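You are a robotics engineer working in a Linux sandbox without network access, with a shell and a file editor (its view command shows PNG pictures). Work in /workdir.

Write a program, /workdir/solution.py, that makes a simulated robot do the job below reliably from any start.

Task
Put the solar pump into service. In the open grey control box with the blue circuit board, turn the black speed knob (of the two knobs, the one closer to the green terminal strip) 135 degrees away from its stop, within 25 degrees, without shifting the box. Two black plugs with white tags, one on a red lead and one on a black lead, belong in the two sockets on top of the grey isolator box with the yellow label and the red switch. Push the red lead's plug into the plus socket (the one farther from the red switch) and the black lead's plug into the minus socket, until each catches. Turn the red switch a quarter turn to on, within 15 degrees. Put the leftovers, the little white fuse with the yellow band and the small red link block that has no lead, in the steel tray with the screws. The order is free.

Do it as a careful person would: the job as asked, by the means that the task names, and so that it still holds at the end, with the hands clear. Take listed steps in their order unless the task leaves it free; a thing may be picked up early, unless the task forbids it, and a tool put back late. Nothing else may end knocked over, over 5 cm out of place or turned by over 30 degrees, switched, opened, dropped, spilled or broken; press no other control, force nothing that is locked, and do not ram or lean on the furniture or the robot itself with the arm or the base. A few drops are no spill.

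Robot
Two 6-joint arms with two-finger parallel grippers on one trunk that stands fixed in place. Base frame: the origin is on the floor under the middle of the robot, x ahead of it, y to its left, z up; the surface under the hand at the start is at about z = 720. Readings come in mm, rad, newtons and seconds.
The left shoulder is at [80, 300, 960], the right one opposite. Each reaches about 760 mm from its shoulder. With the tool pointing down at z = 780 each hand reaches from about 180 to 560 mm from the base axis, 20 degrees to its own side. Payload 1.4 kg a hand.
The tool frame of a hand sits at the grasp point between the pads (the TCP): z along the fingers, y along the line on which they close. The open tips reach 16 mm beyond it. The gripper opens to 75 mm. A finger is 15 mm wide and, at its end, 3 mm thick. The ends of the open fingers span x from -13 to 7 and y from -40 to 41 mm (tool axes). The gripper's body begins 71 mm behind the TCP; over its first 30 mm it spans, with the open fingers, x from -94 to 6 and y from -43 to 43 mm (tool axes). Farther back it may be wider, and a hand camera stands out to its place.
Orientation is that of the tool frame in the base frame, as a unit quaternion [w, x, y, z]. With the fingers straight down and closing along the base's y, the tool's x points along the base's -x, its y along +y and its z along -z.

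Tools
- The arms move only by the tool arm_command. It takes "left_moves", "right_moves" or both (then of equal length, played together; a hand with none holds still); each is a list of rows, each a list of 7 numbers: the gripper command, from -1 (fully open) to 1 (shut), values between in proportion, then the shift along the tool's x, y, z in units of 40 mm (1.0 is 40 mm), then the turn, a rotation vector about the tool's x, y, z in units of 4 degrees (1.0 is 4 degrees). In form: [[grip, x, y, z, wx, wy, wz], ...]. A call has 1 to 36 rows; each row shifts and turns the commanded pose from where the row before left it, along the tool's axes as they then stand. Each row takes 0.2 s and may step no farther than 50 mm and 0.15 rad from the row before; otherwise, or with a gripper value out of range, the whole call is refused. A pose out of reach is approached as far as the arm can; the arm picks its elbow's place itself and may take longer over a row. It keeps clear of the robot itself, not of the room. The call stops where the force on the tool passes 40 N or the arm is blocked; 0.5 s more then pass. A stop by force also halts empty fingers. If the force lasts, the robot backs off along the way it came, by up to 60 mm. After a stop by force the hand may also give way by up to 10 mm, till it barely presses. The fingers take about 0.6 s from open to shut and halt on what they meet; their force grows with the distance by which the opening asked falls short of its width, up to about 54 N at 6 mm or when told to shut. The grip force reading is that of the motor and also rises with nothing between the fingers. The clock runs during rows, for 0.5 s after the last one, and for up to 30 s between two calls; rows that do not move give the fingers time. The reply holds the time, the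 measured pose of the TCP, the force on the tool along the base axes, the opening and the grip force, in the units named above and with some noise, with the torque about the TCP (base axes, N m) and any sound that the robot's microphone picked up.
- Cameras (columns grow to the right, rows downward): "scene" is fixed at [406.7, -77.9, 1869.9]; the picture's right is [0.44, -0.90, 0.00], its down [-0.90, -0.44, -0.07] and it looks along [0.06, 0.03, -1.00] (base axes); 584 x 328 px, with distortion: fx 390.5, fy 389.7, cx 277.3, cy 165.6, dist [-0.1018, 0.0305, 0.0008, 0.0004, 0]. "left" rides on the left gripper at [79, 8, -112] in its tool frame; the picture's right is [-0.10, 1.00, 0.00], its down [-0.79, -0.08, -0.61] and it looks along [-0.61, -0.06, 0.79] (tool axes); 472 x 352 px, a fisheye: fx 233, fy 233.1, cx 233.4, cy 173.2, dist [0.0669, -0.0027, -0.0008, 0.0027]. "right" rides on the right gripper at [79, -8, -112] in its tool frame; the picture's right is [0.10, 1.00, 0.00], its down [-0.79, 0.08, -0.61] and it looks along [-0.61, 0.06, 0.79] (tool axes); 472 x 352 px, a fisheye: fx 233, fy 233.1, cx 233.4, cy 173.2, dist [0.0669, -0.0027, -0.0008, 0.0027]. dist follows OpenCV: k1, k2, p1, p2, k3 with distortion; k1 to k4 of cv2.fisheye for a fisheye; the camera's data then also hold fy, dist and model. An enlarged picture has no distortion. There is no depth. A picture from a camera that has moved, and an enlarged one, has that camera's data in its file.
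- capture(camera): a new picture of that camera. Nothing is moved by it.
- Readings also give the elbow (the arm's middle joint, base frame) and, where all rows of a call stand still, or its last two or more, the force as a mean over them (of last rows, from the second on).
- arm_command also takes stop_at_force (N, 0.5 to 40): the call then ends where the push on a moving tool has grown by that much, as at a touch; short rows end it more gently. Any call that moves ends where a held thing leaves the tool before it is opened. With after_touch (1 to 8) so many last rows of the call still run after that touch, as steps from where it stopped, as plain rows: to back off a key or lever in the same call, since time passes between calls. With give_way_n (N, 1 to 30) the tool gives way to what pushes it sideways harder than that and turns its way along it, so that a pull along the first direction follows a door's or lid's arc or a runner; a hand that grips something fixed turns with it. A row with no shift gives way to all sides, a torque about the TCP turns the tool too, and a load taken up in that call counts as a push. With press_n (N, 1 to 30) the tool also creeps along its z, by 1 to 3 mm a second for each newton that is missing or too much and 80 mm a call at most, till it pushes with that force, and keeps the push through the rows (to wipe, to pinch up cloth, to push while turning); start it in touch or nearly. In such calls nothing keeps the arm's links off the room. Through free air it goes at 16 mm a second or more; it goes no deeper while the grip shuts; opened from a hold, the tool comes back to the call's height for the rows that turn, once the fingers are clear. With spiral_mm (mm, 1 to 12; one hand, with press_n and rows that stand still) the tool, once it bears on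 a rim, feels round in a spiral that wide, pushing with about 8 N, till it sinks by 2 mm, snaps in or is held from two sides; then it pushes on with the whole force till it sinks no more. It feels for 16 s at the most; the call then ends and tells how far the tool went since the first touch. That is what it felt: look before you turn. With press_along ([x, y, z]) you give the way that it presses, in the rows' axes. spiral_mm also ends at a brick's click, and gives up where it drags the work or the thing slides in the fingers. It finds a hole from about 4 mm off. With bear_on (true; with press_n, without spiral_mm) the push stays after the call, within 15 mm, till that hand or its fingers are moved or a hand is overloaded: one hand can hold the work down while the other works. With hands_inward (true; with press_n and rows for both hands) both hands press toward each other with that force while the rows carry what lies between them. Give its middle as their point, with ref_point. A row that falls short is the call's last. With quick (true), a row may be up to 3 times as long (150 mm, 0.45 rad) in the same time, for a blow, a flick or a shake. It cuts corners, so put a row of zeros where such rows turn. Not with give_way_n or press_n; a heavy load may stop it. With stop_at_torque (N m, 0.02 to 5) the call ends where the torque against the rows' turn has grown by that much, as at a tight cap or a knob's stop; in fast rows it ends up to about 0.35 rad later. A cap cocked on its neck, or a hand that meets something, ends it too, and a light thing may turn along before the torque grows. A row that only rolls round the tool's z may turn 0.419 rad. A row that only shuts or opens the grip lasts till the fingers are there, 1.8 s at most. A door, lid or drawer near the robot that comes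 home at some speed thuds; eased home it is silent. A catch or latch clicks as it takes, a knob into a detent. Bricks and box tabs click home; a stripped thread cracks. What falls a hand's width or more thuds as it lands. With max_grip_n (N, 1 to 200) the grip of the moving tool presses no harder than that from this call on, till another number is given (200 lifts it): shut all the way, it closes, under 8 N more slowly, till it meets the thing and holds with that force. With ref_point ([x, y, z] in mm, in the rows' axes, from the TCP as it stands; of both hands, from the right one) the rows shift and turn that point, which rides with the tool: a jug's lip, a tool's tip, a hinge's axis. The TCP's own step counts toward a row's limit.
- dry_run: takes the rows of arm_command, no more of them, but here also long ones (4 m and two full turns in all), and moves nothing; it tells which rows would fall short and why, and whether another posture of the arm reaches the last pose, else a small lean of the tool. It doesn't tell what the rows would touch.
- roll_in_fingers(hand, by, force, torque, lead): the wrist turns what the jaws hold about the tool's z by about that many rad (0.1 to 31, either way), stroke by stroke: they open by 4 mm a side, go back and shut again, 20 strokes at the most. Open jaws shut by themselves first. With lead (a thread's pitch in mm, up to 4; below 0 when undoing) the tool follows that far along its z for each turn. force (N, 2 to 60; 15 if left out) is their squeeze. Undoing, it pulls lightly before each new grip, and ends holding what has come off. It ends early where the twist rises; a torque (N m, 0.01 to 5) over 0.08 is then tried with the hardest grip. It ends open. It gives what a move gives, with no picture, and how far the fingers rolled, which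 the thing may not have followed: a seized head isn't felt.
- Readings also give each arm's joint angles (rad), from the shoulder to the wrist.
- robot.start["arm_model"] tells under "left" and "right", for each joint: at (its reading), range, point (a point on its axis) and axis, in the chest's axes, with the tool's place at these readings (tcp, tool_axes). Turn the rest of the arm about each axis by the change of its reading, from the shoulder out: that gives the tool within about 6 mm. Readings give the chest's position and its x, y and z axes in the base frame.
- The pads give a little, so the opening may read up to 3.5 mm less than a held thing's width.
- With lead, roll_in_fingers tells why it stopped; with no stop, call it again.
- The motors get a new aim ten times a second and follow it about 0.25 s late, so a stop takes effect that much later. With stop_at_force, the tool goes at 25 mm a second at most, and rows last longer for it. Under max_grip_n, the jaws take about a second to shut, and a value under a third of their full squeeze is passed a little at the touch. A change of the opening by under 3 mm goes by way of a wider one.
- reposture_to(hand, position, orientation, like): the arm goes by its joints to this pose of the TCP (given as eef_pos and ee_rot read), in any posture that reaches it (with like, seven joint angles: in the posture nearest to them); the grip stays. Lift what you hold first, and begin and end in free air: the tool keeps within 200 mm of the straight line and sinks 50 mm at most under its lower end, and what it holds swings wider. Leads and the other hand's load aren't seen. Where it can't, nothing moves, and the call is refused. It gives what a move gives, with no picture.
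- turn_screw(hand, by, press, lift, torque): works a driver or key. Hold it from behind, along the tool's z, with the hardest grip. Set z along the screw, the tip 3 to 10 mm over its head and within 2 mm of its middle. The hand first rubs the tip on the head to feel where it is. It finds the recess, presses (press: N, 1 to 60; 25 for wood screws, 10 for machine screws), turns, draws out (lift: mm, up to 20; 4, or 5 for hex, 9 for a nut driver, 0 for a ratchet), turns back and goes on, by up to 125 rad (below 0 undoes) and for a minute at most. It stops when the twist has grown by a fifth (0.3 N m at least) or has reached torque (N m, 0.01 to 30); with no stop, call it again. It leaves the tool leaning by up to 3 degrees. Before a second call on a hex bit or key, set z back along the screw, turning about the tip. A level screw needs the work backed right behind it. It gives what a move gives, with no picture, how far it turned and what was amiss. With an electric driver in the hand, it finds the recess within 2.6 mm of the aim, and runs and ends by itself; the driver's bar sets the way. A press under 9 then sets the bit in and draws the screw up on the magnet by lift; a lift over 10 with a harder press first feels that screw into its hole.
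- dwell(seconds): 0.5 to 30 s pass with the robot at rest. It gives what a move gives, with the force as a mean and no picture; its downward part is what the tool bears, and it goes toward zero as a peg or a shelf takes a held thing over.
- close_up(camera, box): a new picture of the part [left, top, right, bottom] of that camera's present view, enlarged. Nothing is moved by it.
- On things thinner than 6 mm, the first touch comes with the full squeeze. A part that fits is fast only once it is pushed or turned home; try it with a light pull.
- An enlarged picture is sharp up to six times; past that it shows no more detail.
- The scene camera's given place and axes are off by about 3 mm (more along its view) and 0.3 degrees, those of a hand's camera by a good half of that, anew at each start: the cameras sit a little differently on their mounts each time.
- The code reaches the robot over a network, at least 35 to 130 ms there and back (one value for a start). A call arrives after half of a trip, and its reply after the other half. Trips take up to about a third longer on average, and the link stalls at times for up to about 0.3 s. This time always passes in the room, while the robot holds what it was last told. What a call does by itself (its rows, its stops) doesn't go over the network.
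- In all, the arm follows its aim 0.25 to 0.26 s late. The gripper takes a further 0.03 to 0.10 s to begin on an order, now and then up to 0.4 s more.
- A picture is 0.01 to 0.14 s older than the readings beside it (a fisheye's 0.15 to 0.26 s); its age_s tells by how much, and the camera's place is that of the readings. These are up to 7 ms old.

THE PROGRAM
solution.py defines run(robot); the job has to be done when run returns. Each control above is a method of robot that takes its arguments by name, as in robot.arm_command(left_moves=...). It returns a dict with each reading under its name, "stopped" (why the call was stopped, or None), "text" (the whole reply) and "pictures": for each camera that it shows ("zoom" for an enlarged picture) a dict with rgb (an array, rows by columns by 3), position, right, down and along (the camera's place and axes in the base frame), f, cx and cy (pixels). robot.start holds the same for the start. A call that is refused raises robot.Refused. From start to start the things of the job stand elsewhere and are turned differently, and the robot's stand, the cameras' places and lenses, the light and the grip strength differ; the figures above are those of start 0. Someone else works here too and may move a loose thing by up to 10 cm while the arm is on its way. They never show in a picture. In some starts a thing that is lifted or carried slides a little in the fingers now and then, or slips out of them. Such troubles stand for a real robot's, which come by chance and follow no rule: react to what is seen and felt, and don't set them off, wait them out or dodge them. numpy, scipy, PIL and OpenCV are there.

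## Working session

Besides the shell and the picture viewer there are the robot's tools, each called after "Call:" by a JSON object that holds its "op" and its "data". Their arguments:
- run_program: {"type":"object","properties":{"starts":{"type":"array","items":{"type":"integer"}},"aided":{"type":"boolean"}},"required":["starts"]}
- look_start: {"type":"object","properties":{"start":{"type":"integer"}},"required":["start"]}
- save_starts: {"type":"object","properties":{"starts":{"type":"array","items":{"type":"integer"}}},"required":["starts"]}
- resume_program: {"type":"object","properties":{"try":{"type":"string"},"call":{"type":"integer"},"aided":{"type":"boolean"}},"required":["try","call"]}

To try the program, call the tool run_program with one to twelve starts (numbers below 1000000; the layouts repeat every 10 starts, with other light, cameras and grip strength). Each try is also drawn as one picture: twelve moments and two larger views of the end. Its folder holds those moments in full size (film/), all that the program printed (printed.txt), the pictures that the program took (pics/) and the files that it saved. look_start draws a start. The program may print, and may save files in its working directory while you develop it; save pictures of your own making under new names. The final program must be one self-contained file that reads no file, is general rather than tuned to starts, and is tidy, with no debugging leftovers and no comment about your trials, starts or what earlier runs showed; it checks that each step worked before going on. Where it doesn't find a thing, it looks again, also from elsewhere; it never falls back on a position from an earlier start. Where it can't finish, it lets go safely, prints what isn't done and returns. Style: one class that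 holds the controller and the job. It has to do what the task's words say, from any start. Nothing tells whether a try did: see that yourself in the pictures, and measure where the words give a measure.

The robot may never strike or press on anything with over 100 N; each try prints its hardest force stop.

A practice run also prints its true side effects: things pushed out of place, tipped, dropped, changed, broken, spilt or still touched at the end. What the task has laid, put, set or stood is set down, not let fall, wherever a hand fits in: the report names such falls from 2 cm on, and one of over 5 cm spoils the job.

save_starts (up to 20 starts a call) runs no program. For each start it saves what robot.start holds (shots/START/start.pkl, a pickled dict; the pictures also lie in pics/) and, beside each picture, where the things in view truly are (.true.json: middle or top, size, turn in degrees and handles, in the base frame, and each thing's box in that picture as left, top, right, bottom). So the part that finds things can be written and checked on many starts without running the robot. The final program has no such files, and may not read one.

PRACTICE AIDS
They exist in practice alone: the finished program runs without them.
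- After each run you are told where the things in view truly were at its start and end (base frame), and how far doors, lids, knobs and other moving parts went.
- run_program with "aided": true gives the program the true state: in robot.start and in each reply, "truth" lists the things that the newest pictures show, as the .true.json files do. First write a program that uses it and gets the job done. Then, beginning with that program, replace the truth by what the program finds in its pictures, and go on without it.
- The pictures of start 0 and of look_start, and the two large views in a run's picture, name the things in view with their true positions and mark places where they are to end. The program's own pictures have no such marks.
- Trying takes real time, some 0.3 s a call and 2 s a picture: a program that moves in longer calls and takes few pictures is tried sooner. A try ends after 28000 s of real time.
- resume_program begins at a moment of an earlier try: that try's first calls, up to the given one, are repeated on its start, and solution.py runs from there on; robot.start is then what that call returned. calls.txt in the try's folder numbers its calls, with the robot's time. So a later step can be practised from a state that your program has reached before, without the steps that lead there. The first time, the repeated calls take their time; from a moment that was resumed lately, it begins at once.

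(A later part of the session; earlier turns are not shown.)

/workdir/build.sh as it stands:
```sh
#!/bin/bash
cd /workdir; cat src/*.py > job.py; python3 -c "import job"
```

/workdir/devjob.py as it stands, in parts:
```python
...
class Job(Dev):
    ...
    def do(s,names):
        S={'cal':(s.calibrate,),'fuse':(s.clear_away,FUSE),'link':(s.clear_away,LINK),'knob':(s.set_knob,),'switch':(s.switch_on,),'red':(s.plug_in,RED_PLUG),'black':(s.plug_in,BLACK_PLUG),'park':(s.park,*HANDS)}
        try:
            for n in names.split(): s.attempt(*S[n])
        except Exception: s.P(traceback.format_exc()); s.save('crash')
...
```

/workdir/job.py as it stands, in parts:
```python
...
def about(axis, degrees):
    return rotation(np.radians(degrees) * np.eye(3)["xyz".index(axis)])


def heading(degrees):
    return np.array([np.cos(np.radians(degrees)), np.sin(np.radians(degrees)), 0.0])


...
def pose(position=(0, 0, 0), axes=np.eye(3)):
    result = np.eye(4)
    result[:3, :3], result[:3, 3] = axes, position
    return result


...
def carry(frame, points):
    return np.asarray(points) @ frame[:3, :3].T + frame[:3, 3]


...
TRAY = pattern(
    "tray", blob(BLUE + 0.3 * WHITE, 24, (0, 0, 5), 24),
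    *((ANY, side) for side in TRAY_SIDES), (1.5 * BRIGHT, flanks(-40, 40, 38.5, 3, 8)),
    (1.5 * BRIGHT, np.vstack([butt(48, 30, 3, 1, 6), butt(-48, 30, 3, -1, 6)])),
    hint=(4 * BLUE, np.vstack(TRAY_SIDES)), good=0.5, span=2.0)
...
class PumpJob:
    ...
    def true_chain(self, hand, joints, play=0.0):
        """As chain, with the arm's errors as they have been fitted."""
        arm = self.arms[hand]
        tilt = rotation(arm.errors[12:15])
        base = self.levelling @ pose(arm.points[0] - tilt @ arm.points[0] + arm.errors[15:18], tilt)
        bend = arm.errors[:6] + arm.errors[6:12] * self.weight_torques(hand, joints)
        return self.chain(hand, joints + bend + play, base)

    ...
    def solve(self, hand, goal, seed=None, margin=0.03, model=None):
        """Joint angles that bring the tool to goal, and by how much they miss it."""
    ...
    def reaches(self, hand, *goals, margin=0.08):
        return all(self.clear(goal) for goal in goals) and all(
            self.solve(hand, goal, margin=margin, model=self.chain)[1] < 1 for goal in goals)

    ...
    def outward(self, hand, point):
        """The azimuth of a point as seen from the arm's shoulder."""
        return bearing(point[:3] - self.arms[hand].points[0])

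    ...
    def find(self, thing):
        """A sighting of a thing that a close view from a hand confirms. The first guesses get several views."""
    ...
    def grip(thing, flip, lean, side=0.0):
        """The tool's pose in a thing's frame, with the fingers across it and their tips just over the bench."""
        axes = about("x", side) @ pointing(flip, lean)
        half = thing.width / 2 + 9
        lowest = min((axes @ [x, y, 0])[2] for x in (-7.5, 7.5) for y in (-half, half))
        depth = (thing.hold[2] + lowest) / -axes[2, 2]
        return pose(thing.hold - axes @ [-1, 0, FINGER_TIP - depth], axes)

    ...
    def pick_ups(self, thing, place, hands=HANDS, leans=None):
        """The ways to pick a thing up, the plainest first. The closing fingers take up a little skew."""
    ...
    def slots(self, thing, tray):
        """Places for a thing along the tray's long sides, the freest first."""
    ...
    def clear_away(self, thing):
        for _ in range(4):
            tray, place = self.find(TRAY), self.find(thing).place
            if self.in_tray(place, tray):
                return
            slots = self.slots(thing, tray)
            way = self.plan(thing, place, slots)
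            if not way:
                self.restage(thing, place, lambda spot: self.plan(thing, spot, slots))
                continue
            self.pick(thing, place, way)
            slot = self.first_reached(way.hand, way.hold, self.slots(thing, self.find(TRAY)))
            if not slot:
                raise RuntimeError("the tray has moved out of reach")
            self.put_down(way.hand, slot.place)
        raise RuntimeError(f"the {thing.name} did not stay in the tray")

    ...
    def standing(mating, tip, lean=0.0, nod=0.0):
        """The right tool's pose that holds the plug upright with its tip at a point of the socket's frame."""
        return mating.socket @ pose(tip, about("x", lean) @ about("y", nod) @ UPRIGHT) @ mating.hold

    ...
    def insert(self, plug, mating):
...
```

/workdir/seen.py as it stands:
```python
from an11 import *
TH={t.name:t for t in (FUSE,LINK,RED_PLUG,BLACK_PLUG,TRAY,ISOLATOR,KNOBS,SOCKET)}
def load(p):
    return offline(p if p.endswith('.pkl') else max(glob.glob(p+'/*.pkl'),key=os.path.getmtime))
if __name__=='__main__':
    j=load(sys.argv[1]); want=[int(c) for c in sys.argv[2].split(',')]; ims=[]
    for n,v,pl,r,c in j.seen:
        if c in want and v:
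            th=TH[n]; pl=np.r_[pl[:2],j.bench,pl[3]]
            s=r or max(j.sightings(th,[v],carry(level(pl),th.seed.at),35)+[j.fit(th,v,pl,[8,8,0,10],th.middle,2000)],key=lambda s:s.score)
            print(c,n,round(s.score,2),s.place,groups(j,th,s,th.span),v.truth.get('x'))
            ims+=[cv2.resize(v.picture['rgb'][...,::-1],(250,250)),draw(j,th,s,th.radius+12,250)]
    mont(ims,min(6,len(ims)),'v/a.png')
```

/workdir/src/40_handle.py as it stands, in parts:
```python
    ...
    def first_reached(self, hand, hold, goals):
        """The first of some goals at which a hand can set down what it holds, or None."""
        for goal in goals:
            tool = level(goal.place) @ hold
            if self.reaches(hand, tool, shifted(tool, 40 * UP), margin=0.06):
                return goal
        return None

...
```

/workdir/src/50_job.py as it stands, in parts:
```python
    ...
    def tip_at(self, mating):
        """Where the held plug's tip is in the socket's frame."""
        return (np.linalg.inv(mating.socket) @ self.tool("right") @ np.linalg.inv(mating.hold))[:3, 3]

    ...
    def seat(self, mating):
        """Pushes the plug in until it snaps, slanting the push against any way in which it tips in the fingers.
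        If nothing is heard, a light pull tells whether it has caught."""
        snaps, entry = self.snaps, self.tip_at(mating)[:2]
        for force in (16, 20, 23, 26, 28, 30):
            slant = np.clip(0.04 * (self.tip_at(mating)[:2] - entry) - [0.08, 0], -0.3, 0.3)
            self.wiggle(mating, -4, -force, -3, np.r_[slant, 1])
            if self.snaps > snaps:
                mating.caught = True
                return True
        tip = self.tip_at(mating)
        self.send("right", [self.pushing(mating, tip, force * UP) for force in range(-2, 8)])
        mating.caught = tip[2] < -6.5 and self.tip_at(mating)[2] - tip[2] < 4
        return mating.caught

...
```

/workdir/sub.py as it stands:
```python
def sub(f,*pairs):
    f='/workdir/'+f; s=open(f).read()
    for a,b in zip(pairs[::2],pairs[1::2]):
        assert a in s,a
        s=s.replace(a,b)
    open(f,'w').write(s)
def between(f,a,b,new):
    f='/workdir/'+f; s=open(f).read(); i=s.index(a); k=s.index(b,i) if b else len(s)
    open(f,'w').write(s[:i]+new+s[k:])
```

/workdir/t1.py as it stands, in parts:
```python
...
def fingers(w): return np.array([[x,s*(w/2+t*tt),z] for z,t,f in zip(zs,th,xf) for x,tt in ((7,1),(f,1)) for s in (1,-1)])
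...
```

Call:
{"op": "resume_program", "data": {"try": "runs/032_start32", "call": 248, "aided": true}}

```text
start 32: the program ran to its end; ended at 635 s after 16 calls; force stops 0; side effects: none; picture: runs/033_start32/film.png
truly, at the start (base frame, mm): plus array plug middle [419.0, 29.0, 729.0], turned 0.0 degrees; array isolator box middle [680.0, -180.0, 780.0], turned -90.0 degrees; minus array plug middle [451.0, 270.0, 729.0], turned 171.0 degrees; isolator switch middle [665.0, -228.0, 794.0], turned to 0.0 degrees (shut 0.0, open 90.0); yellow-banded suspect fuse middle [259.0, 70.0, 725.0], turned -1.0 degrees; screw tray middle [287.0, -137.0, 728.0], turned 147.0 degrees; tank sensor link middle [214.0, 20.0, 727.0], turned -90.0 degrees; knurled cover screw middle [278.0, -144.0, 728.0], turned -165.0 degrees; knurled cover screw middle [266.0, -163.0, 728.0], turned -165.0 degrees; knurled cover screw middle [291.0, -124.0, 728.0], turned -165.0 degrees; knurled cover screw middle [304.0, -105.0, 728.0], turned -165.0 degrees; solar gland nut middle [502.0, 392.0, 767.0], turned to 0.0 degrees (shut 0.0, open 180.0); battery gland nut middle [509.0, 416.0, 767.0], turned to 0.0 degrees (shut 0.0, open 180.0); pump gland nut middle [492.0, 358.0, 767.0], turned to 0.0 degrees (shut 0.0, open 180.0); sensor gland nut middle [489.0, 326.0, 767.0], turned to 0.0 degrees (shut 0.0, open 180.0); black array lead middle [417.0, 632.0, 723.0]
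truly, at the end (base frame, mm): plus array plug middle [631.0, -100.0, 830.0], turned 112.0 degrees; array isolator box middle [680.0, -180.0, 780.0], turned -90.0 degrees; minus array plug middle [451.0, 270.0, 729.0], turned 171.0 degrees; isolator switch middle [665.0, -228.0, 794.0], turned to 0.0 degrees (shut 0.0, open 90.0); yellow-banded suspect fuse middle [323.0, -128.0, 729.0], turned 57.0 degrees; screw tray middle [291.0, -140.0, 728.0], turned 146.0 degrees; tank sensor link middle [301.0, -162.0, 731.0], turned -29.0 degrees; terminal screwdriver middle [546.0, -137.0, 732.0], turned 3.0 degrees; red array lead middle [579.0, -233.0, 772.0]; fuse carrier middle [698.0, -125.0, 799.0], turned -90.0 degrees; P+ fork lug middle [476.0, -103.0, 723.0], turned -157.0 degrees; ballpoint pen middle [621.0, 138.0, 733.0], turned -88.0 degrees; black test lead middle [655.0, -348.0, 727.0]; control box cover middle [684.0, 128.0, 731.0], turned -101.0 degrees; knurled cover screw middle [308.0, -108.0, 728.0], turned -165.0 degrees; knurled cover screw middle [295.0, -127.0, 728.0], turned -165.0 degrees
truly, parts that move: isolator switch turns from 0 (shut) to 90 (open) degrees: 0 at the start, 0 to 0 on the way, 0 at the end; solar gland nut turns from 0 (shut) to 180 (open) degrees: 0 at the start, 0 to 0 on the way, 0 at the end; battery gland nut turns from 0 (shut) to 180 (open) degrees: 0 at the start, 0 to 0 on the way, 0 at the end; pump gland nut turns from 0 (shut) to 180 (open) degrees: 0 at the start, 0 to 0 on the way, 0 at the end; sensor gland nut turns from 0 (shut) to 180 (open) degrees: 0 at the start, 0 to 0 on the way, 0 at the end
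```

```bash
cd /workdir; cut -c1-200 $(ls -d runs/* | tail -1)/log.txt
```

```text
255 wiggle (-6, -6, -3) [] [-0.2  0.1 -3. ] w 16.0
256 wiggle (-4, -16, -3) [[-0.08, 0.0, 1.0]] [-0.4  0.9 -4.1] w 16.0
257 wiggle (-4, -20, -3) [[-0.09, 0.03, 1.0]] [-5.2  0.5 -5. ] w 16.0
258   >> arm_command heard: snap
258 wiggle (-4, -23, -3) [[-0.28, 0.01, 1.0]] [-6.6  0.5 -6.9] w 16.0
258 seat True [-6.6  0.5 -6.9]
258 True
264 see socket l NONE near [630.7 -96.8] | None
264 side standing plug l 0.93
264 stands True [([631.0, -100.0, 830.0], 10), ([451.0, 270.0, 729.0], 90)]
```

```bash
cd /workdir; cat > t8.py <<'E'
from seen import *
np.set_printoptions(precision=2)
j=load('runs/032_start32/c291.pkl'); a=j.arms['right']; print(a.limits.T)
for c in (249,274):
    m=j.trace[c]['more'][3]['red']; g=j.standing(m,(0,0,-4)); q=j.solve('right',g)[0]; _,P,A=j.true_chain('right',q)
    tq=np.cross(A,carry(m.socket,(0,0,-4))-P)@(-UP)*1e-3
    print(c,'q',q,'torque/N',tq,'aim26',q+26*tq/JOINT_STIFFNESS,'toolz',g[:3,2],'tip in tool',np.linalg.inv(m.hold)[:3,3])
E
OMP_NUM_THREADS=1 python3 t8.py
```

```text
[[-2.58 -1.54  0.03 -1.54  0.03 -2.06]
 [ 3.02  2.06  3.05  1.54  3.11  2.06]]
249 q [ 0.35  0.85  1.81 -0.81  1.61 -0.07] torque/N [ 0.    0.59  0.39  0.22  0.   -0.  ] aim26 [ 0.35  1.05  1.94 -0.23  1.61 -0.07] toolz [ 0.89  0.32 -0.32] tip in tool [29.75  0.88 21.16]
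274 q [ 0.36  0.85  1.41  0.01  1.63 -0.08] torque/N [ 0.    0.59  0.39  0.16 -0.    0.  ] aim26 [ 0.37  1.04  1.53  0.43  1.62 -0.08] toolz [ 0.7   0.24 -0.67] tip in tool [18.51  0.43 37.62]
```

```bash
cd /workdir; cat > t8.py <<'E'
from seen import *
np.set_printoptions(precision=2)
j=load('runs/032_start32/c291.pkl')
for lean in (-22,-28,-32,-36):
    o=[]
    for dx,dy in ((0,0),(50,0),(0,50),(50,50)):
        w=next(j.pick_ups(RED_PLUG,np.array([412+dx,26+dy,720,90.]),['right'],[(180,lean)]),None)
        hold=np.linalg.inv(PLUG_AXIS)@j.grip(RED_PLUG,180,lean); ok=[]
        for y in (-153,-199):
            mouth=np.array([640+dx+8,y+dy,791.]); m=Record(socket=pose(mouth,about('z',j.outward('right',mouth))),hold=hold)
            G=[j.standing(m,t,0,n) for t,n in (((0,0,60),0),((0,0,16),12),((0,0,-8),0),((-90,0,52),0))]
            ok.append(''.join('y' if j.reaches('right',g) else 'N' for g in G)+f"{min(carry(g,HAND_OUTLINE)[:,2].min() for g in G)-720:.0f}")
            q=j.solve('right',G[2])[0]; _,P,A=j.true_chain('right',q); tq=np.cross(A,mouth-P)@(-UP)*1e-3
        o.append((w and round(w.cost,1),ok,round(tq[3],2),round(q[2],2)))
    def suits(spot):
        ways=(next(j.pick_ups(RED_PLUG,spot+[0,0,0,t],['right'],[(180,lean)]),None) for t in (0,-15,15))
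        return all(w and w.cost<abs(lean)/10+.8 for w in ways)
    print(lean,o,[[t for t in range(0,360,20) if suits(np.r_[np.array([350,y,720.])+32*heading(t),t])] for y in (80,-40)])
E
OMP_NUM_THREADS=1 python3 t8.py; grep -h "^[0-9]* put\|^[0-9]* pick " runs/032_start1[389]/log.txt | cut -c1-90
```

```text
-22 [(4.6, ['yyyy48', 'yyyy48'], np.float64(0.22), np.float64(1.82)), (4.6, ['yyyy48', 'yyyy48'], np.float64(0.22), np.float64(1.53)), (4.6, ['yyyy48', 'yyyy48'], np.float64(0.22), np.float64(1.76)), (4.6, ['yyyy48', 'yyyy48'], np.float64(0.22), np.float64(1.46))] [[340], [120, 140, 300, 320]]
-28 [(5.2, ['yyyy63', 'yyyy63'], np.float64(0.2), np.float64(1.74)), (5.2, ['yyyy63', 'yyyy63'], np.float64(0.2), np.float64(1.43)), (5.2, ['yyyy63', 'yyyy63'], np.float64(0.2), np.float64(1.67)), (5.2, ['yyyy63', 'yyyy63'], np.float64(0.2), np.float64(1.36))] [[], [120, 140, 320]]
-32 [(5.6, ['yyyy73', 'yyyy73'], np.float64(0.19), np.float64(1.67)), (5.6, ['yyyy73', 'yyyy73'], np.float64(0.19), np.float64(1.35)), (5.6, ['yyyy73', 'yyyy73'], np.float64(0.19), np.float64(1.6)), (5.6, ['yyyy73', 'yyyy73'], np.float64(0.19), np.float64(1.27))] [[], [120]]
-36 [(None, ['yyyy83', 'yyyy83'], np.float64(0.18), np.float64(1.59)), (None, ['yyyy83', 'yyyy83'], np.float64(0.18), np.float64(1.25)), (None, ['yyyy83', 'yyyy83'], np.float64(0.18), np.float64(1.52)), (None, ['yNyy83', 'yyyy83'], np.float64(0.18), np.float64(1.17))] [[], []]
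121 pick fuse left [0.0, 0.0, -1.0] 0
138 put left [337.8 -62.1 727.   97.9]
163 pick link block right [-0.5, 0.0, -0.87] 0
180 put right [330.  -21.5 727.  277.3]
216 pick red lead's plug right [0.37, -0.0, -0.93] 12
258 pick black lead's plug left [0.0, 0.0, -1.0] 0
276 put left [374.  107.7 720.  120. ]
289 pick black lead's plug right [0.37, -0.0, -0.93] 0
141 pick fuse left [-0.17, 0.0, -0.98] 0
157 put left [ 257.8 -112.4  727.    21.9]
183 pick link block left [-0.5, 0.0, -0.87] 0
200 put left [ 221.4 -129.8  727.    21.6]
234 pick red lead's plug right [0.37, -0.0, -0.93] 12
282 pick black lead's plug left [0.0, 0.0, -1.0] 0
293 put left [406.  -67.7 720.  300. ]
308 pick black lead's plug right [0.37, -0.0, -0.93] 0
135 pick fuse right [0.34, 0.0, -0.94] 0
152 put right [ 286.5 -127.4  727.   289. ]
178 pick link block right [-0.5, 0.0, -0.87] 0
196 put right [ 300.9 -176.2  727.   289.5]
227 pick red lead's plug right [0.37, -0.0, -0.93] 12
277 pick black lead's plug left [0.0, 0.0, -1.0] 0
290 put left [374.5  19.4 720.  320. ]
305 pick black lead's plug right [0.37, -0.0, -0.93] 0
```

```bash
cd /workdir; python3 - <<'E'
from sub import *
sub('src/50_job.py','''            slant = np.clip(0.04 * (self.tip_at(mating)[:2] - entry) - [0.08, 0], -0.3, 0.3)
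''','''            slant = np.clip(0.04 * (self.tip_at(mating)[:2] - entry) - [0.03 * (force - 14), 0], -0.33, 0.33)
''','''        """Pushes the plug in until it snaps, slanting the push against any way in which it tips in the fingers.
        If nothing is heard, a light pull tells whether it has caught."""''','''        """Pushes the plug in until it snaps. A hard push slants away from the arm, which spares the wrist, and
        against the way the plug tips in the fingers. If nothing is heard, a light pull tells whether it has caught."""''')
E
./build.sh
```

```text
(no output)
```

Call:
{"op": "resume_program", "data": {"try": "runs/032_start32", "call": 248, "aided": true}}

```text
start 32: the program ran to its end; ended at 635 s after 16 calls; force stops 0; side effects: none; picture: runs/034_start32/film.png
truly, at the start (base frame, mm): plus array plug middle [419.0, 29.0, 729.0], turned 0.0 degrees; array isolator box middle [680.0, -180.0, 780.0], turned -90.0 degrees; minus array plug middle [451.0, 270.0, 729.0], turned 171.0 degrees; isolator switch middle [665.0, -228.0, 794.0], turned to 0.0 degrees (shut 0.0, open 90.0); yellow-banded suspect fuse middle [259.0, 70.0, 725.0], turned -1.0 degrees; screw tray middle [287.0, -137.0, 728.0], turned 147.0 degrees; tank sensor link middle [214.0, 20.0, 727.0], turned -90.0 degrees; knurled cover screw middle [278.0, -144.0, 728.0], turned -165.0 degrees; knurled cover screw middle [266.0, -163.0, 728.0], turned -165.0 degrees; knurled cover screw middle [291.0, -124.0, 728.0], turned -165.0 degrees; knurled cover screw middle [304.0, -105.0, 728.0], turned -165.0 degrees; solar gland nut middle [502.0, 392.0, 767.0], turned to 0.0 degrees (shut 0.0, open 180.0); battery gland nut middle [509.0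, 416.0, 767.0], turned to 0.0 degrees (shut 0.0, open 180.0); pump gland nut middle [492.0, 358.0, 767.0], turned to 0.0 degrees (shut 0.0, open 180.0); sensor gland nut middle [489.0, 326.0, 767.0], turned to 0.0 degrees (shut 0.0, open 180.0); black array lead middle [417.0, 632.0, 723.0]
truly, at the end (base frame, mm): plus array plug middle [634.0, -99.0, 830.0], turned 111.0 degrees; array isolator box middle [680.0, -180.0, 780.0], turned -90.0 degrees; minus array plug middle [451.0, 270.0, 729.0], turned 171.0 degrees; isolator switch middle [665.0, -228.0, 794.0], turned to 0.0 degrees (shut 0.0, open 90.0); yellow-banded suspect fuse middle [323.0, -128.0, 729.0], turned 57.0 degrees; screw tray middle [291.0, -140.0, 728.0], turned 146.0 degrees; tank sensor link middle [301.0, -162.0, 731.0], turned -29.0 degrees; terminal screwdriver middle [546.0, -137.0, 732.0], turned 3.0 degrees; red array lead middle [582.0, -231.0, 773.0]; fuse carrier middle [698.0, -125.0, 799.0], turned -90.0 degrees; P+ fork lug middle [476.0, -103.0, 723.0], turned -157.0 degrees; ballpoint pen middle [621.0, 138.0, 733.0], turned -88.0 degrees; black test lead middle [655.0, -348.0, 727.0]; control box cover middle [684.0, 128.0, 731.0], turned -101.0 degrees; black test probe middle [642.0, -400.0, 726.0], turned -86.0 degrees; red test probe middle [642.0, -442.0, 726.0], turned -90.0 degrees
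truly, parts that move: isolator switch turns from 0 (shut) to 90 (open) degrees: 0 at the start, 0 to 0 on the way, 0 at the end; solar gland nut turns from 0 (shut) to 180 (open) degrees: 0 at the start, 0 to 0 on the way, 0 at the end; battery gland nut turns from 0 (shut) to 180 (open) degrees: 0 at the start, 0 to 0 on the way, 0 at the end; pump gland nut turns from 0 (shut) to 180 (open) degrees: 0 at the start, 0 to 0 on the way, 0 at the end; sensor gland nut turns from 0 (shut) to 180 (open) degrees: 0 at the start, 0 to 0 on the way, 0 at the end
```

```bash
cd /workdir; cut -c1-200 $(ls -d runs/* | tail -1)/log.txt
```

```text
255 wiggle (-6, -6, -3) [] [-0.6  0.3 -2.8] w 16.0
256 wiggle (-4, -16, -3) [[-0.06, 0.0, 1.0]] [-0.9  1.  -4.1] w 16.0
257 wiggle (-4, -20, -3) [[-0.19, 0.03, 1.0]] [-3.1  0.4 -5.2] w 16.0
258   >> arm_command heard: snap
258 wiggle (-4, -23, -3) [[-0.33, 0.0, 1.0]] [-3.9  0.8 -6.6] w 16.0
258 seat True [-3.9  0.8 -6.6]
258 True
264 see socket l NONE near [630.7 -96.8] | None
264 side standing plug l 0.92
264 stands True [([634.0, -99.0, 830.0], 6), ([451.0, 270.0, 729.0], 90)]
```

```bash
cd /workdir; python3 - <<'E'
from sub import *
sub('src/40_handle.py','''            slot = self.first_reached(way.hand, way.hold, self.slots(thing, self.find(TRAY)))
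''','''            now = self.find(TRAY)
            unmoved = np.linalg.norm(now.place[:2] - tray.place[:2]) < 6
            slot = self.first_reached(way.hand, way.hold, self.slots(thing, now) + (slots if unmoved else []))
''')
E
./build.sh; cat > solution.py <<'E'
import sys; sys.path.insert(0,'/workdir')
from devjob import *
def run(robot):
    j=Job(robot); j.do('cal knob fuse link red black switch red black park')
E
df -h /workdir | tail -1; du -sh runs
```

```text
/dev/vda        252G   15G   67G  18% /
13G	runsTraceback (most recent call last):
  File "<stdin>", line 2, in <module>
  File "/workdir/sub.py", line 4, in sub
    assert a in s,a
           ^^^^^^
AssertionError:             slot = self.first_reached(way.hand, way.hold, self.slots(thing, self.find(TRAY)))
```

Call:
{"op": "run_program", "data": {"starts": [40,41,42,43,44,45,46,47]}}

```text
start 40: the program ran to its end; ended at 873 s after 378 calls; force stops 0; side effects: none; picture: runs/035_start40/film.png
truly, at the start (base frame, mm): speed knob middle [592.0, 239.0, 773.0], turned to 0.0 degrees (shut 0.0, open 270.0); plus array plug middle [419.0, -21.0, 729.0], turned 0.0 degrees; array isolator box middle [680.0, -230.0, 780.0], turned -90.0 degrees; minus array plug middle [451.0, 220.0, 729.0], turned 171.0 degrees; isolator switch middle [665.0, -278.0, 794.0], turned to 0.0 degrees (shut 0.0, open 90.0); yellow-banded suspect fuse middle [216.0, 2.0, 725.0], turned -177.0 degrees; screw tray middle [274.0, -308.0, 728.0], turned 163.0 degrees; tank sensor link middle [214.0, -30.0, 727.0], turned -90.0 degrees; knurled cover screw middle [281.0, -273.0, 728.0], turned -148.0 degrees; sensor gland nut middle [489.0, 276.0, 767.0], turned to 0.0 degrees (shut 0.0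, open 180.0); pump gland nut middle [492.0, 307.0, 767.0], turned to 0.0 degrees (shut 0.0, open 180.0); knurled cover screw middle [274.0, -295.0, 728.0], turned -148.0 degrees; solar gland nut middle [502.0, 342.0, 767.0], turned to 0.0 degrees (shut 0.0, open 180.0); knurled cover screw middle [268.0, -317.0, 728.0], turned -148.0 degrees; battery gland nut middle [509.0, 366.0, 767.0], turned to 0.0 degrees (shut 0.0, open 180.0); knurled cover screw middle [261.0, -339.0, 728.0], turned -148.0 degrees
truly, at the end (base frame, mm): speed knob middle [592.0, 238.0, 773.0], turned to 137.6 degrees (shut 0.0, open 270.0); plus array plug middle [638.0, -148.0, 830.0], turned 108.0 degrees; array isolator box middle [680.0, -230.0, 780.0], turned -90.0 degrees; minus array plug middle [636.0, -194.0, 830.0], turned 105.0 degrees; isolator switch middle [666.0, -279.0, 794.0], turned to 89.0 degrees (shut 0.0, open 90.0); yellow-banded suspect fuse middle [305.0, -295.0, 729.0], turned -107.0 degrees; screw tray middle [274.0, -308.0, 728.0], turned 163.0 degrees; tank sensor link middle [291.0, -332.0, 731.0], turned -17.0 degrees; knurled cover screw middle [261.0, -339.0, 728.0], turned -148.0 degrees; knurled cover screw middle [268.0, -317.0, 728.0], turned -148.0 degrees; knurled cover screw middle [274.0, -295.0, 728.0], turned -148.0 degrees; knurled cover screw middle [281.0, -273.0, 728.0], turned -148.0 degrees; mode switch middle [504.0, 385.0, 778.0], turned to 0.0 degrees (shut -25.0, open 25.0); battery gland nut middle [509.0, 366.0, 767.0], turned to 0.0 degrees (shut 0.0, open 180.0); solar gland nut middle [501.0, 342.0, 767.0], turned to 0.0 degrees (shut 0.0, open 180.0); sealed battery No. 1 middle [480.0, -700.0, 770.0], turned -86.0 degrees
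truly, parts that move: speed knob turns from 0 (shut) to 270 (open) degrees: 0 at the start, 0 to 139.2 on the way, 137.6 at the end; isolator switch turns from 0 (shut) to 90 (open) degrees: 0 at the start, 0 to 89 on the way, 89 at the end; sensor gland nut turns from 0 (shut) to 180 (open) degrees: 0 at the start, 0 to 0 on the way, 0 at the end; pump gland nut turns from 0 (shut) to 180 (open) degrees: 0 at the start, 0 to 0 on the way, 0 at the end; solar gland nut turns from 0 (shut) to 180 (open) degrees: 0 at the start, 0 to 0 on the way, 0 at the end; battery gland nut turns from 0 (shut) to 180 (open) degrees: 0 at the start, 0 to 0 on the way, 0 at the end; mode switch turns from -25 (shut) to 25 (open) degrees: 0 at the start, 0 to 0 on the way, 0 at the end; COM2 terminal screw turns from 0 (shut) to 360 (open) degrees: 0 at the start, 0 to 0 on the way, 0 at the end

start 41: the program ran to its end; ended at 1228 s after 539 calls; force stops 0; side effects: none; picture: runs/035_start41/film.png
truly, at the start (base frame, mm): speed knob middle [642.0, 239.0, 773.0], turned to 0.0 degrees (shut 0.0, open 270.0); plus array plug middle [469.0, -21.0, 729.0], turned 0.0 degrees; array isolator box middle [730.0, -230.0, 780.0], turned -90.0 degrees; minus array plug middle [501.0, 220.0, 729.0], turned 171.0 degrees; isolator switch middle [715.0, -278.0, 794.0], turned to 0.0 degrees (shut 0.0, open 90.0); yellow-banded suspect fuse middle [410.0, -25.0, 725.0], turned -167.0 degrees; screw tray middle [222.0, -135.0, 728.0], turned -124.0 degrees; tank sensor link middle [264.0, -30.0, 727.0], turned -90.0 degrees; knurled cover screw middle [248.0, -157.0, 728.0], turned -76.0 degrees; knurled cover screw middle [229.0, -144.0, 728.0], turned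 -76.0 degrees; knurled cover screw middle [209.0, -131.0, 728.0], turned -76.0 degrees; knurled cover screw middle [190.0, -118.0, 728.0], turned -76.0 degrees; sensor gland nut middle [539.0, 276.0, 767.0], turned to 0.0 degrees (shut 0.0, open 180.0); pump gland nut middle [542.0, 307.0, 767.0], turned to 0.0 degrees (shut 0.0, open 180.0); solar gland nut middle [552.0, 342.0, 767.0], turned to 0.0 degrees (shut 0.0, open 180.0); battery gland nut middle [559.0, 366.0, 767.0], turned to 0.0 degrees (shut 0.0, open 180.0)
truly, at the end (base frame, mm): plus array plug middle [689.0, -148.0, 829.0], turned 107.0 degrees; array isolator box middle [730.0, -230.0, 780.0], turned -90.0 degrees; minus array plug middle [690.0, -193.0, 829.0], turned 97.0 degrees; isolator switch middle [716.0, -279.0, 794.0], turned to 90.0 degrees (shut 0.0, open 90.0); yellow-banded suspect fuse middle [253.0, -125.0, 729.0], turned -34.0 degrees; screw tray middle [222.0, -135.0, 728.0], turned -124.0 degrees; tank sensor link middle [219.0, -102.0, 731.0], turned -124.0 degrees; knurled cover screw middle [248.0, -157.0, 728.0], turned -76.0 degrees; knurled cover screw middle [229.0, -144.0, 728.0], turned -76.0 degrees
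truly, parts that move: speed knob turns from 0 (shut) to 270 (open) degrees: 0 at the start, 0 to 83.9 on the way, 0.1 at the end; isolator switch turns from 0 (shut) to 90 (open) degrees: 0 at the start, 0 to 90 on the way, 90 at the end; sensor gland nut turns from 0 (shut) to 180 (open) degrees: 0 at the start, 0 to 0 on the way, 0 at the end; pump gland nut turns from 0 (shut) to 180 (open) degrees: 0 at the start, 0 to 0 on the way, 0 at the end; solar gland nut turns from 0 (shut) to 180 (open) degrees: 0 at the start, 0 to 0 on the way, 0 at the end; battery gland nut turns from 0 (shut) to 180 (open) degrees: 0 at the start, 0 to 0 on the way, 0 at the end; mode switch turns from -25 (shut) to 25 (open) degrees: 0 at the start, 0 to 0 on the way, 0 at the end; TANK terminal screw turns from 0 (shut) to 360 (open) degrees: 0 at the start, 0 to 0 on the way, 0 at the end

start 42: the program ran to its end; ended at 942 s after 379 calls; force stops 0; side effects: none; picture: runs/035_start42/film.png
truly, at the start (base frame, mm): speed knob middle [592.0, 289.0, 773.0], turned to 0.0 degrees (shut 0.0, open 270.0); plus array plug middle [419.0, 29.0, 729.0], turned 0.0 degrees; array isolator box middle [680.0, -180.0, 780.0], turned -90.0 degrees; minus array plug middle [451.0, 270.0, 729.0], turned 171.0 degrees; isolator switch middle [665.0, -228.0, 794.0], turned to 0.0 degrees (shut 0.0, open 90.0); yellow-banded suspect fuse middle [259.0, 70.0, 725.0], turned -1.0 degrees; screw tray middle [287.0, -137.0, 728.0], turned 147.0 degrees; tank sensor link middle [214.0, 20.0, 727.0], turned -90.0 degrees; knurled cover screw middle [278.0, -144.0, 728.0], turned -165.0 degrees; knurled cover screw middle [291.0, -124.0, 728.0], turned -165.0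 degrees; knurled cover screw middle [266.0, -163.0, 728.0], turned -165.0 degrees; knurled cover screw middle [304.0, -105.0, 728.0], turned -165.0 degrees; solar gland nut middle [502.0, 392.0, 767.0], turned to 0.0 degrees (shut 0.0, open 180.0); battery gland nut middle [509.0, 416.0, 767.0], turned to 0.0 degrees (shut 0.0, open 180.0); pump gland nut middle [492.0, 358.0, 767.0], turned to 0.0 degrees (shut 0.0, open 180.0); sensor gland nut middle [489.0, 326.0, 767.0], turned to 0.0 degrees (shut 0.0, open 180.0)
truly, at the end (base frame, mm): plus array plug middle [638.0, -99.0, 830.0], turned 114.0 degrees; array isolator box middle [680.0, -180.0, 780.0], turned -90.0 degrees; minus array plug middle [641.0, -143.0, 830.0], turned 109.0 degrees; isolator switch middle [666.0, -229.0, 794.0], turned to 89.8 degrees (shut 0.0, open 90.0); yellow-banded suspect fuse middle [330.0, -131.0, 729.0], turned 57.0 degrees; screw tray middle [291.0, -140.0, 728.0], turned 147.0 degrees; tank sensor link middle [301.0, -168.0, 731.0], turned -23.0 degrees; mode switch middle [504.0, 436.0, 778.0], turned to 0.0 degrees (shut -25.0, open 25.0); P- fork lug middle [423.0, 353.0, 724.0], turned -158.0 degrees; sealed battery No. 1 middle [480.0, -650.0, 770.0], turned -86.0 degrees; solar gland nut middle [501.0, 392.0, 767.0], turned to 0.0 degrees (shut 0.0, open 180.0); battery gland nut middle [509.0, 416.0, 767.0], turned to 0.0 degrees (shut 0.0, open 180.0); pump gland nut middle [492.0, 358.0, 767.0], turned to 0.0 degrees (shut 0.0, open 180.0); sensor gland nut middle [489.0, 327.0, 767.0], turned to 0.0 degrees (shut 0.0, open 180.0); tank test switch middle [290.0, -188.0, 727.0], turned to -20.0 degrees (shut -20.0, open 20.0); knurled cover screw middle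 [269.0, -166.0, 728.0], turned -165.0 degrees
truly, parts that move: speed knob turns from 0 (shut) to 270 (open) degrees: 0 at the start, 0 to 144.4 on the way, 143.3 at the end; isolator switch turns from 0 (shut) to 90 (open) degrees: 0 at the start, 0 to 89.8 on the way, 89.8 at the end; solar gland nut turns from 0 (shut) to 180 (open) degrees: 0 at the start, 0 to 0 on the way, 0 at the end; battery gland nut turns from 0 (shut) to 180 (open) degrees: 0 at the start, 0 to 0 on the way, 0 at the end; pump gland nut turns from 0 (shut) to 180 (open) degrees: 0 at the start, 0 to 0 on the way, 0 at the end; sensor gland nut turns from 0 (shut) to 180 (open) degrees: 0 at the start, 0 to 0 on the way, 0 at the end; mode switch turns from -25 (shut) to 25 (open) degrees: 0 at the start, 0 to 0 on the way, 0 at the end; TANK terminal screw turns from 0 (shut) to 360 (open) degrees: 0 at the start, 0 to 0 on the way, 0 at the end

start 43: the program ran to its end; ended at 1634 s after 913 calls; force stops 0; side effects: none; picture: runs/035_start43/film.png
truly, at the start (base frame, mm): speed knob middle [592.0, 289.0, 773.0], turned to 0.0 degrees (shut 0.0, open 270.0); plus array plug middle [419.0, 29.0, 729.0], turned 0.0 degrees; array isolator box middle [680.0, -180.0, 780.0], turned -90.0 degrees; minus array plug middle [451.0, 270.0, 729.0], turned 171.0 degrees; isolator switch middle [665.0, -228.0, 794.0], turned to 0.0 degrees (shut 0.0, open 90.0); yellow-banded suspect fuse middle [270.0, 142.0, 725.0], turned -86.0 degrees; screw tray middle [306.0, -44.0, 728.0], turned -173.0 degrees; tank sensor link middle [214.0, 20.0, 727.0], turned -90.0 degrees; red array lead middle [440.0, -243.0, 723.0]; terminal screwdriver middle [547.0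, -137.0, 732.0], turned 2.0 degrees; P+ fork lug middle [475.0, -105.0, 724.0], turned 114.0 degrees; knurled cover screw middle [307.0, -78.0, 728.0], turned -124.0 degrees; black test probe middle [642.0, -399.0, 726.0], turned -90.0 degrees; black test lead middle [655.0, -346.0, 727.0]; knurled cover screw middle [304.0, -55.0, 728.0], turned -124.0 degrees; red test probe middle [642.0, -442.0, 726.0], turned -90.0 degrees
truly, at the end (base frame, mm): plus array plug middle [640.0, -102.0, 830.0], turned 114.0 degrees; array isolator box middle [680.0, -180.0, 780.0], turned -90.0 degrees; minus array plug middle [360.0, 94.0, 731.0], turned -8.0 degrees; isolator switch middle [666.0, -229.0, 794.0], turned to 89.8 degrees (shut 0.0, open 90.0); yellow-banded suspect fuse middle [328.0, -16.0, 729.0], turned -84.0 degrees; screw tray middle [305.0, -43.0, 728.0], turned -174.0 degrees; tank sensor link middle [140.0, -27.0, 727.0], turned 147.0 degrees; mode switch middle [504.0, 436.0, 778.0], turned to 0.0 degrees (shut -25.0, open 25.0); solar gland nut middle [501.0, 393.0, 767.0], turned to 0.0 degrees (shut 0.0, open 180.0); battery gland nut middle [509.0, 416.0, 767.0], turned to 0.0 degrees (shut 0.0, open 180.0); sealed battery No. 1 middle [480.0, -650.0, 770.0], turned -86.0 degrees; pump gland nut middle [491.0, 358.0, 767.0], turned to 0.0 degrees (shut 0.0, open 180.0); sensor gland nut middle [488.0, 327.0, 767.0], turned to 0.0 degrees (shut 0.0, open 180.0); W fork lug middle [448.0, 705.0, 724.0], turned -33.0 degrees
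truly, parts that move: speed knob turns from 0 (shut) to 270 (open) degrees: 0 at the start, 0 to 140.3 on the way, 140.2 at the end; isolator switch turns from 0 (shut) to 90 (open) degrees: 0 at the start, 0 to 89.8 on the way, 89.8 at the end; mode switch turns from -25 (shut) to 25 (open) degrees: 0 at the start, 0 to 0 on the way, 0 at the end; solar gland nut turns from 0 (shut) to 180 (open) degrees: 0 at the start, 0 to 0 on the way, 0 at the end; battery gland nut turns from 0 (shut) to 180 (open) degrees: 0 at the start, 0 to 0 on the way, 0 at the end; pump gland nut turns from 0 (shut) to 180 (open) degrees: 0 at the start, 0 to 0 on the way, 0 at the end; sensor gland nut turns from 0 (shut) to 180 (open) degrees: 0 at the start, 0 to 0 on the way, 0 at the end; TANK terminal screw turns from 0 (shut) to 360 (open) degrees: 0 at the start, 0 to 0 on the way, 0 at the end

start 44: the program ran to its end; ended at 869 s after 358 calls; force stops 0; side effects: none; picture: runs/035_start44/film.png
truly, at the start (base frame, mm): plus array plug middle [469.0, -21.0, 729.0], turned 0.0 degrees; array isolator box middle [730.0, -230.0, 780.0], turned -90.0 degrees; minus array plug middle [501.0, 220.0, 729.0], turned 171.0 degrees; isolator switch middle [715.0, -278.0, 794.0], turned to 0.0 degrees (shut 0.0, open 90.0); yellow-banded suspect fuse middle [222.0, 67.0, 725.0], turned 171.0 degrees; screw tray middle [277.0, -190.0, 728.0], turned -54.0 degrees; tank sensor link middle [264.0, -30.0, 727.0], turned -90.0 degrees; knurled cover screw middle [287.0, -187.0, 728.0], turned -6.0 degrees; knurled cover screw middle [306.0, -174.0, 728.0], turned -6.0 degrees; knurled cover screw middle [269.0, -200.0, 728.0], turned -6.0 degrees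; knurled cover screw middle [250.0, -214.0, 728.0], turned -6.0 degrees; black array lead middle [467.0, 582.0, 723.0]; red array lead middle [490.0, -293.0, 723.0]; P+ fork lug middle [525.0, -155.0, 724.0], turned 114.0 degrees; battery gland nut middle [559.0, 366.0, 767.0], turned to 0.0 degrees (shut 0.0, open 180.0); solar gland nut middle [552.0, 342.0, 767.0], turned to 0.0 degrees (shut 0.0, open 180.0)
truly, at the end (base frame, mm): plus array plug middle [687.0, -149.0, 830.0], turned 109.0 degrees; array isolator box middle [730.0, -230.0, 780.0], turned -90.0 degrees; minus array plug middle [687.0, -194.0, 830.0], turned 105.0 degrees; isolator switch middle [716.0, -279.0, 794.0], turned to 89.6 degrees (shut 0.0, open 90.0); yellow-banded suspect fuse middle [282.0, -158.0, 729.0], turned -145.0 degrees; screw tray middle [277.0, -190.0, 728.0], turned -54.0 degrees; tank sensor link middle [252.0, -183.0, 733.0], turned -54.0 degrees; knurled cover screw middle [250.0, -214.0, 728.0], turned -6.0 degrees; knurled cover screw middle [269.0, -200.0, 728.0], turned -6.0 degrees; tank test switch middle [233.0, -195.0, 728.0], turned to -20.0 degrees (shut -20.0, open 20.0); knurled cover screw middle [287.0, -187.0, 728.0], turned -6.0 degrees; knurled cover screw middle [306.0, -174.0, 728.0], turned -6.0 degrees
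truly, parts that move: isolator switch turns from 0 (shut) to 90 (open) degrees: 0 at the start, 0 to 89.6 on the way, 89.6 at the end; battery gland nut turns from 0 (shut) to 180 (open) degrees: 0 at the start, 0 to 0 on the way, 0 at the end; solar gland nut turns from 0 (shut) to 180 (open) degrees: 0 at the start, 0 to 0 on the way, 0 at the end; speed knob turns from 0 (shut) to 270 (open) degrees: 0 at the start, 0 to 144.1 on the way, 143.7 at the end; pump gland nut turns from 0 (shut) to 180 (open) degrees: 0 at the start, 0 to 0 on the way, 0 at the end; sensor gland nut turns from 0 (shut) to 180 (open) degrees: 0 at the start, 0 to 0 on the way, 0 at the end; mode switch turns from -25 (shut) to 25 (open) degrees: 0 at the start, 0 to 0 on the way, 0 at the end; TANK terminal screw turns from 0 (shut) to 360 (open) degrees: 0 at the start, 0 to 0 on the way, 0 at the end

start 45: the program ran to its end; ended at 1116 s after 490 calls; force stops 0; side effects: none; picture: runs/035_start45/film.png
truly, at the start (base frame, mm): speed knob middle [642.0, 239.0, 773.0], turned to 0.0 degrees (shut 0.0, open 270.0); plus array plug middle [469.0, -21.0, 729.0], turned 0.0 degrees; array isolator box middle [730.0, -230.0, 780.0], turned -90.0 degrees; minus array plug middle [501.0, 220.0, 729.0], turned 171.0 degrees; isolator switch middle [715.0, -278.0, 794.0], turned to 0.0 degrees (shut 0.0, open 90.0); yellow-banded suspect fuse middle [205.0, 90.0, 725.0], turned -58.0 degrees; screw tray middle [197.0, -188.0, 728.0], turned 177.0 degrees; tank sensor link middle [264.0, -30.0, 727.0], turned -90.0 degrees; knurled cover screw middle [195.0, -152.0, 728.0], turned -134.0 degrees; knurled cover screw middle [194.0, -175.0, 728.0], turned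 -134.0 degrees; knurled cover screw middle [193.0, -198.0, 728.0], turned -134.0 degrees; knurled cover screw middle [192.0, -221.0, 728.0], turned -134.0 degrees; sensor gland nut middle [539.0, 276.0, 767.0], turned to 0.0 degrees (shut 0.0, open 180.0); pump gland nut middle [542.0, 307.0, 767.0], turned to 0.0 degrees (shut 0.0, open 180.0); solar gland nut middle [552.0, 342.0, 767.0], turned to 0.0 degrees (shut 0.0, open 180.0); battery gland nut middle [559.0, 366.0, 767.0], turned to 0.0 degrees (shut 0.0, open 180.0)
truly, at the end (base frame, mm): speed knob middle [643.0, 235.0, 773.0], turned to 143.6 degrees (shut 0.0, open 270.0); plus array plug middle [689.0, -149.0, 829.0], turned 108.0 degrees; array isolator box middle [730.0, -230.0, 780.0], turned -90.0 degrees; minus array plug middle [685.0, -195.0, 830.0], turned 104.0 degrees; isolator switch middle [716.0, -279.0, 794.0], turned to 89.4 degrees (shut 0.0, open 90.0); yellow-banded suspect fuse middle [220.0, -211.0, 729.0], turned -92.0 degrees; screw tray middle [197.0, -188.0, 728.0], turned 177.0 degrees; tank sensor link middle [220.0, -161.0, 732.0], turned -2.0 degrees; knurled cover screw middle [192.0, -221.0, 728.0], turned -134.0 degrees; knurled cover screw middle [193.0, -198.0, 728.0], turned -134.0 degrees; tank test switch middle [216.0, -183.0, 730.0], turned to -20.0 degrees (shut -20.0, open 20.0); knurled cover screw middle [194.0, -174.0, 728.0], turned -112.0 degrees; knurled cover screw middle [195.0, -152.0, 728.0], turned -134.0 degrees; mode switch middle [554.0, 381.0, 778.0], turned to 0.0 degrees (shut -25.0, open 25.0)
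truly, parts that move: speed knob turns from 0 (shut) to 270 (open) degrees: 0 at the start, 0 to 145.3 on the way, 143.6 at the end; isolator switch turns from 0 (shut) to 90 (open) degrees: 0 at the start, 0 to 89.4 on the way, 89.4 at the end; sensor gland nut turns from 0 (shut) to 180 (open) degrees: 0 at the start, 0 to 0 on the way, 0 at the end; pump gland nut turns from 0 (shut) to 180 (open) degrees: 0 at the start, 0 to 0 on the way, 0 at the end; solar gland nut turns from 0 (shut) to 180 (open) degrees: 0 at the start, 0 to 0 on the way, 0 at the end; battery gland nut turns from 0 (shut) to 180 (open) degrees: 0 at the start, 0 to 0 on the way, 0 at the end; mode switch turns from -25 (shut) to 25 (open) degrees: 0 at the start, 0 to 0 on the way, 0 at the end; TANK terminal screw turns from 0 (shut) to 360 (open) degrees: 0 at the start, 0 to 0 on the way, 0 at the end

start 46: the program ran to its end; ended at 589 s after 424 calls; force stops 0; side effects: none; picture: runs/035_start46/film.png
truly, at the start (base frame, mm): speed knob middle [592.0, 239.0, 773.0], turned to 0.0 degrees (shut 0.0, open 270.0); plus array plug middle [419.0, -21.0, 729.0], turned 0.0 degrees; array isolator box middle [680.0, -230.0, 780.0], turned -90.0 degrees; minus array plug middle [451.0, 220.0, 729.0], turned 171.0 degrees; isolator switch middle [665.0, -278.0, 794.0], turned to 0.0 degrees (shut 0.0, open 90.0); yellow-banded suspect fuse middle [278.0, 64.0, 725.0], turned -113.0 degrees; screw tray middle [297.0, -244.0, 728.0], turned 53.0 degrees; tank sensor link middle [214.0, -30.0, 727.0], turned -90.0 degrees; knurled cover screw middle [272.0, -221.0, 728.0], turned 102.0 degrees; knurled cover screw middle [291.0, -235.0, 728.0], turned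 102.0 degrees; knurled cover screw middle [309.0, -249.0, 728.0], turned 102.0 degrees; knurled cover screw middle [328.0, -262.0, 728.0], turned 102.0 degrees; sensor gland nut middle [489.0, 276.0, 767.0], turned to 0.0 degrees (shut 0.0, open 180.0); pump gland nut middle [492.0, 307.0, 767.0], turned to 0.0 degrees (shut 0.0, open 180.0); solar gland nut middle [502.0, 342.0, 767.0], turned to 0.0 degrees (shut 0.0, open 180.0); battery gland nut middle [509.0, 366.0, 767.0], turned to 0.0 degrees (shut 0.0, open 180.0)
truly, at the end (base frame, mm): speed knob middle [591.0, 239.0, 773.0], turned to 127.4 degrees (shut 0.0, open 270.0); plus array plug middle [419.0, -21.0, 729.0], turned 0.0 degrees; array isolator box middle [680.0, -230.0, 780.0], turned -90.0 degrees; minus array plug middle [451.0, 220.0, 729.0], turned 171.0 degrees; isolator switch middle [665.0, -278.0, 794.0], turned to 0.0 degrees (shut 0.0, open 90.0); yellow-banded suspect fuse middle [296.0, -279.0, 729.0], turned 144.0 degrees; screw tray middle [297.0, -244.0, 728.0], turned 53.0 degrees; tank sensor link middle [306.0, -208.0, 732.0], turned 157.0 degrees; P- terminal screw middle [574.0, 336.0, 766.0], turned to 0.0 degrees (shut 0.0, open 360.0); P+ terminal screw middle [576.0, 346.0, 766.0], turned to 0.0 degrees (shut 0.0, open 360.0); U terminal screw middle [570.0, 321.0, 766.0], turned to 0.0 degrees (shut 0.0, open 360.0); B- terminal screw middle [578.0, 355.0, 766.0], turned to 0.0 degrees (shut 0.0, open 360.0); V terminal screw middle [568.0, 312.0, 766.0], turned to 0.0 degrees (shut 0.0, open 360.0); B+ terminal screw middle [581.0, 364.0, 766.0], turned to 0.0 degrees (shut 0.0, open 360.0); W terminal screw middle [565.0, 302.0, 766.0], turned to 0.0 degrees (shut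 0.0, open 360.0); mode switch middle [504.0, 386.0, 778.0], turned to 0.0 degrees (shut -25.0, open 25.0)
truly, parts that move: speed knob turns from 0 (shut) to 270 (open) degrees: 0 at the start, 0 to 146.4 on the way, 127.4 at the end; isolator switch turns from 0 (shut) to 90 (open) degrees: 0 at the start, 0 to 0 on the way, 0 at the end; sensor gland nut turns from 0 (shut) to 180 (open) degrees: 0 at the start, 0 to 0 on the way, 0 at the end; pump gland nut turns from 0 (shut) to 180 (open) degrees: 0 at the start, 0 to 0 on the way, 0 at the end; solar gland nut turns from 0 (shut) to 180 (open) degrees: 0 at the start, 0 to 0 on the way, 0 at the end; battery gland nut turns from 0 (shut) to 180 (open) degrees: 0 at the start, 0 to 0 on the way, 0 at the end; mode switch turns from -25 (shut) to 25 (open) degrees: 0 at the start, 0 to 0 on the way, 0 at the end; COM2 terminal screw turns from 0 (shut) to 360 (open) degrees: 0 at the start, 0 to 0 on the way, 0 at the end

start 47: the program ran to its end; ended at 948 s after 423 calls; force stops 0; side effects: none; picture: runs/035_start47/film.png
truly, at the start (base frame, mm): plus array plug middle [419.0, 29.0, 729.0], turned 0.0 degrees; array isolator box middle [680.0, -180.0, 780.0], turned -90.0 degrees; minus array plug middle [451.0, 270.0, 729.0], turned 171.0 degrees; isolator switch middle [665.0, -228.0, 794.0], turned to 0.0 degrees (shut 0.0, open 90.0); yellow-banded suspect fuse middle [413.0, 108.0, 725.0], turned -20.0 degrees; screw tray middle [203.0, -207.0, 728.0], turned -95.0 degrees; tank sensor link middle [214.0, 20.0, 727.0], turned -90.0 degrees; knurled cover screw middle [236.0, -214.0, 728.0], turned -47.0 degrees; knurled cover screw middle [213.0, -212.0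, 728.0], turned -47.0 degrees; knurled cover screw middle [190.0, -209.0, 728.0], turned -47.0 degrees; knurled cover screw middle [167.0, -207.0, 728.0], turned -47.0 degrees; solar gland nut middle [502.0, 392.0, 767.0], turned to 0.0 degrees (shut 0.0, open 180.0); battery gland nut middle [509.0, 416.0, 767.0], turned to 0.0 degrees (shut 0.0, open 180.0); pump gland nut middle [492.0, 358.0, 767.0], turned to 0.0 degrees (shut 0.0, open 180.0); black array lead middle [417.0, 632.0, 723.0]; sensor gland nut middle [489.0, 326.0, 767.0], turned to 0.0 degrees (shut 0.0, open 180.0)
truly, at the end (base frame, mm): plus array plug middle [637.0, -99.0, 829.0], turned 114.0 degrees; array isolator box middle [680.0, -180.0, 780.0], turned -90.0 degrees; minus array plug middle [639.0, -144.0, 830.0], turned 109.0 degrees; isolator switch middle [666.0, -229.0, 794.0], turned to 90.0 degrees (shut 0.0, open 90.0); yellow-banded suspect fuse middle [235.0, -184.0, 729.0], turned 174.0 degrees; screw tray middle [203.0, -207.0, 728.0], turned -95.0 degrees; tank sensor link middle [193.0, -235.0, 731.0], turned -84.0 degrees; knurled cover screw middle [216.0, -212.0, 728.0], turned -168.0 degrees; knurled cover screw middle [190.0, -209.0, 728.0], turned -47.0 degrees; knurled cover screw middle [236.0, -214.0, 728.0], turned -47.0 degrees; mode switch middle [504.0, 434.0, 778.0], turned to 0.0 degrees (shut -25.0, open 25.0); P- fork lug middle [425.0, 350.0, 724.0], turned -158.0 degrees; sealed battery No. 1 middle [480.0, -650.0, 770.0], turned -86.0 degrees; solar gland nut middle [501.0, 391.0, 767.0], turned to 0.0 degrees (shut 0.0, open 180.0); battery gland nut middle [509.0, 415.0, 767.0], turned to 0.0 degrees (shut 0.0, open 180.0); pump gland nut middle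 [492.0, 356.0, 767.0], turned to 0.0 degrees (shut 0.0, open 180.0)
truly, parts that move: isolator switch turns from 0 (shut) to 90 (open) degrees: 0 at the start, 0 to 90 on the way, 90 at the end; solar gland nut turns from 0 (shut) to 180 (open) degrees: 0 at the start, 0 to 0 on the way, 0 at the end; battery gland nut turns from 0 (shut) to 180 (open) degrees: 0 at the start, 0 to 0 on the way, 0 at the end; pump gland nut turns from 0 (shut) to 180 (open) degrees: 0 at the start, 0 to 0 on the way, 0 at the end; sensor gland nut turns from 0 (shut) to 180 (open) degrees: 0 at the start, 0 to 0 on the way, 0 at the end; speed knob turns from 0 (shut) to 270 (open) degrees: 0 at the start, 0 to 136.8 on the way, 136 at the end; mode switch turns from -25 (shut) to 25 (open) degrees: 0 at the start, 0 to 0 on the way, 0 at the end; TANK terminal screw turns from 0 (shut) to 360 (open) degrees: 0 at the start, 0 to 0 on the way, 0 at the end
```

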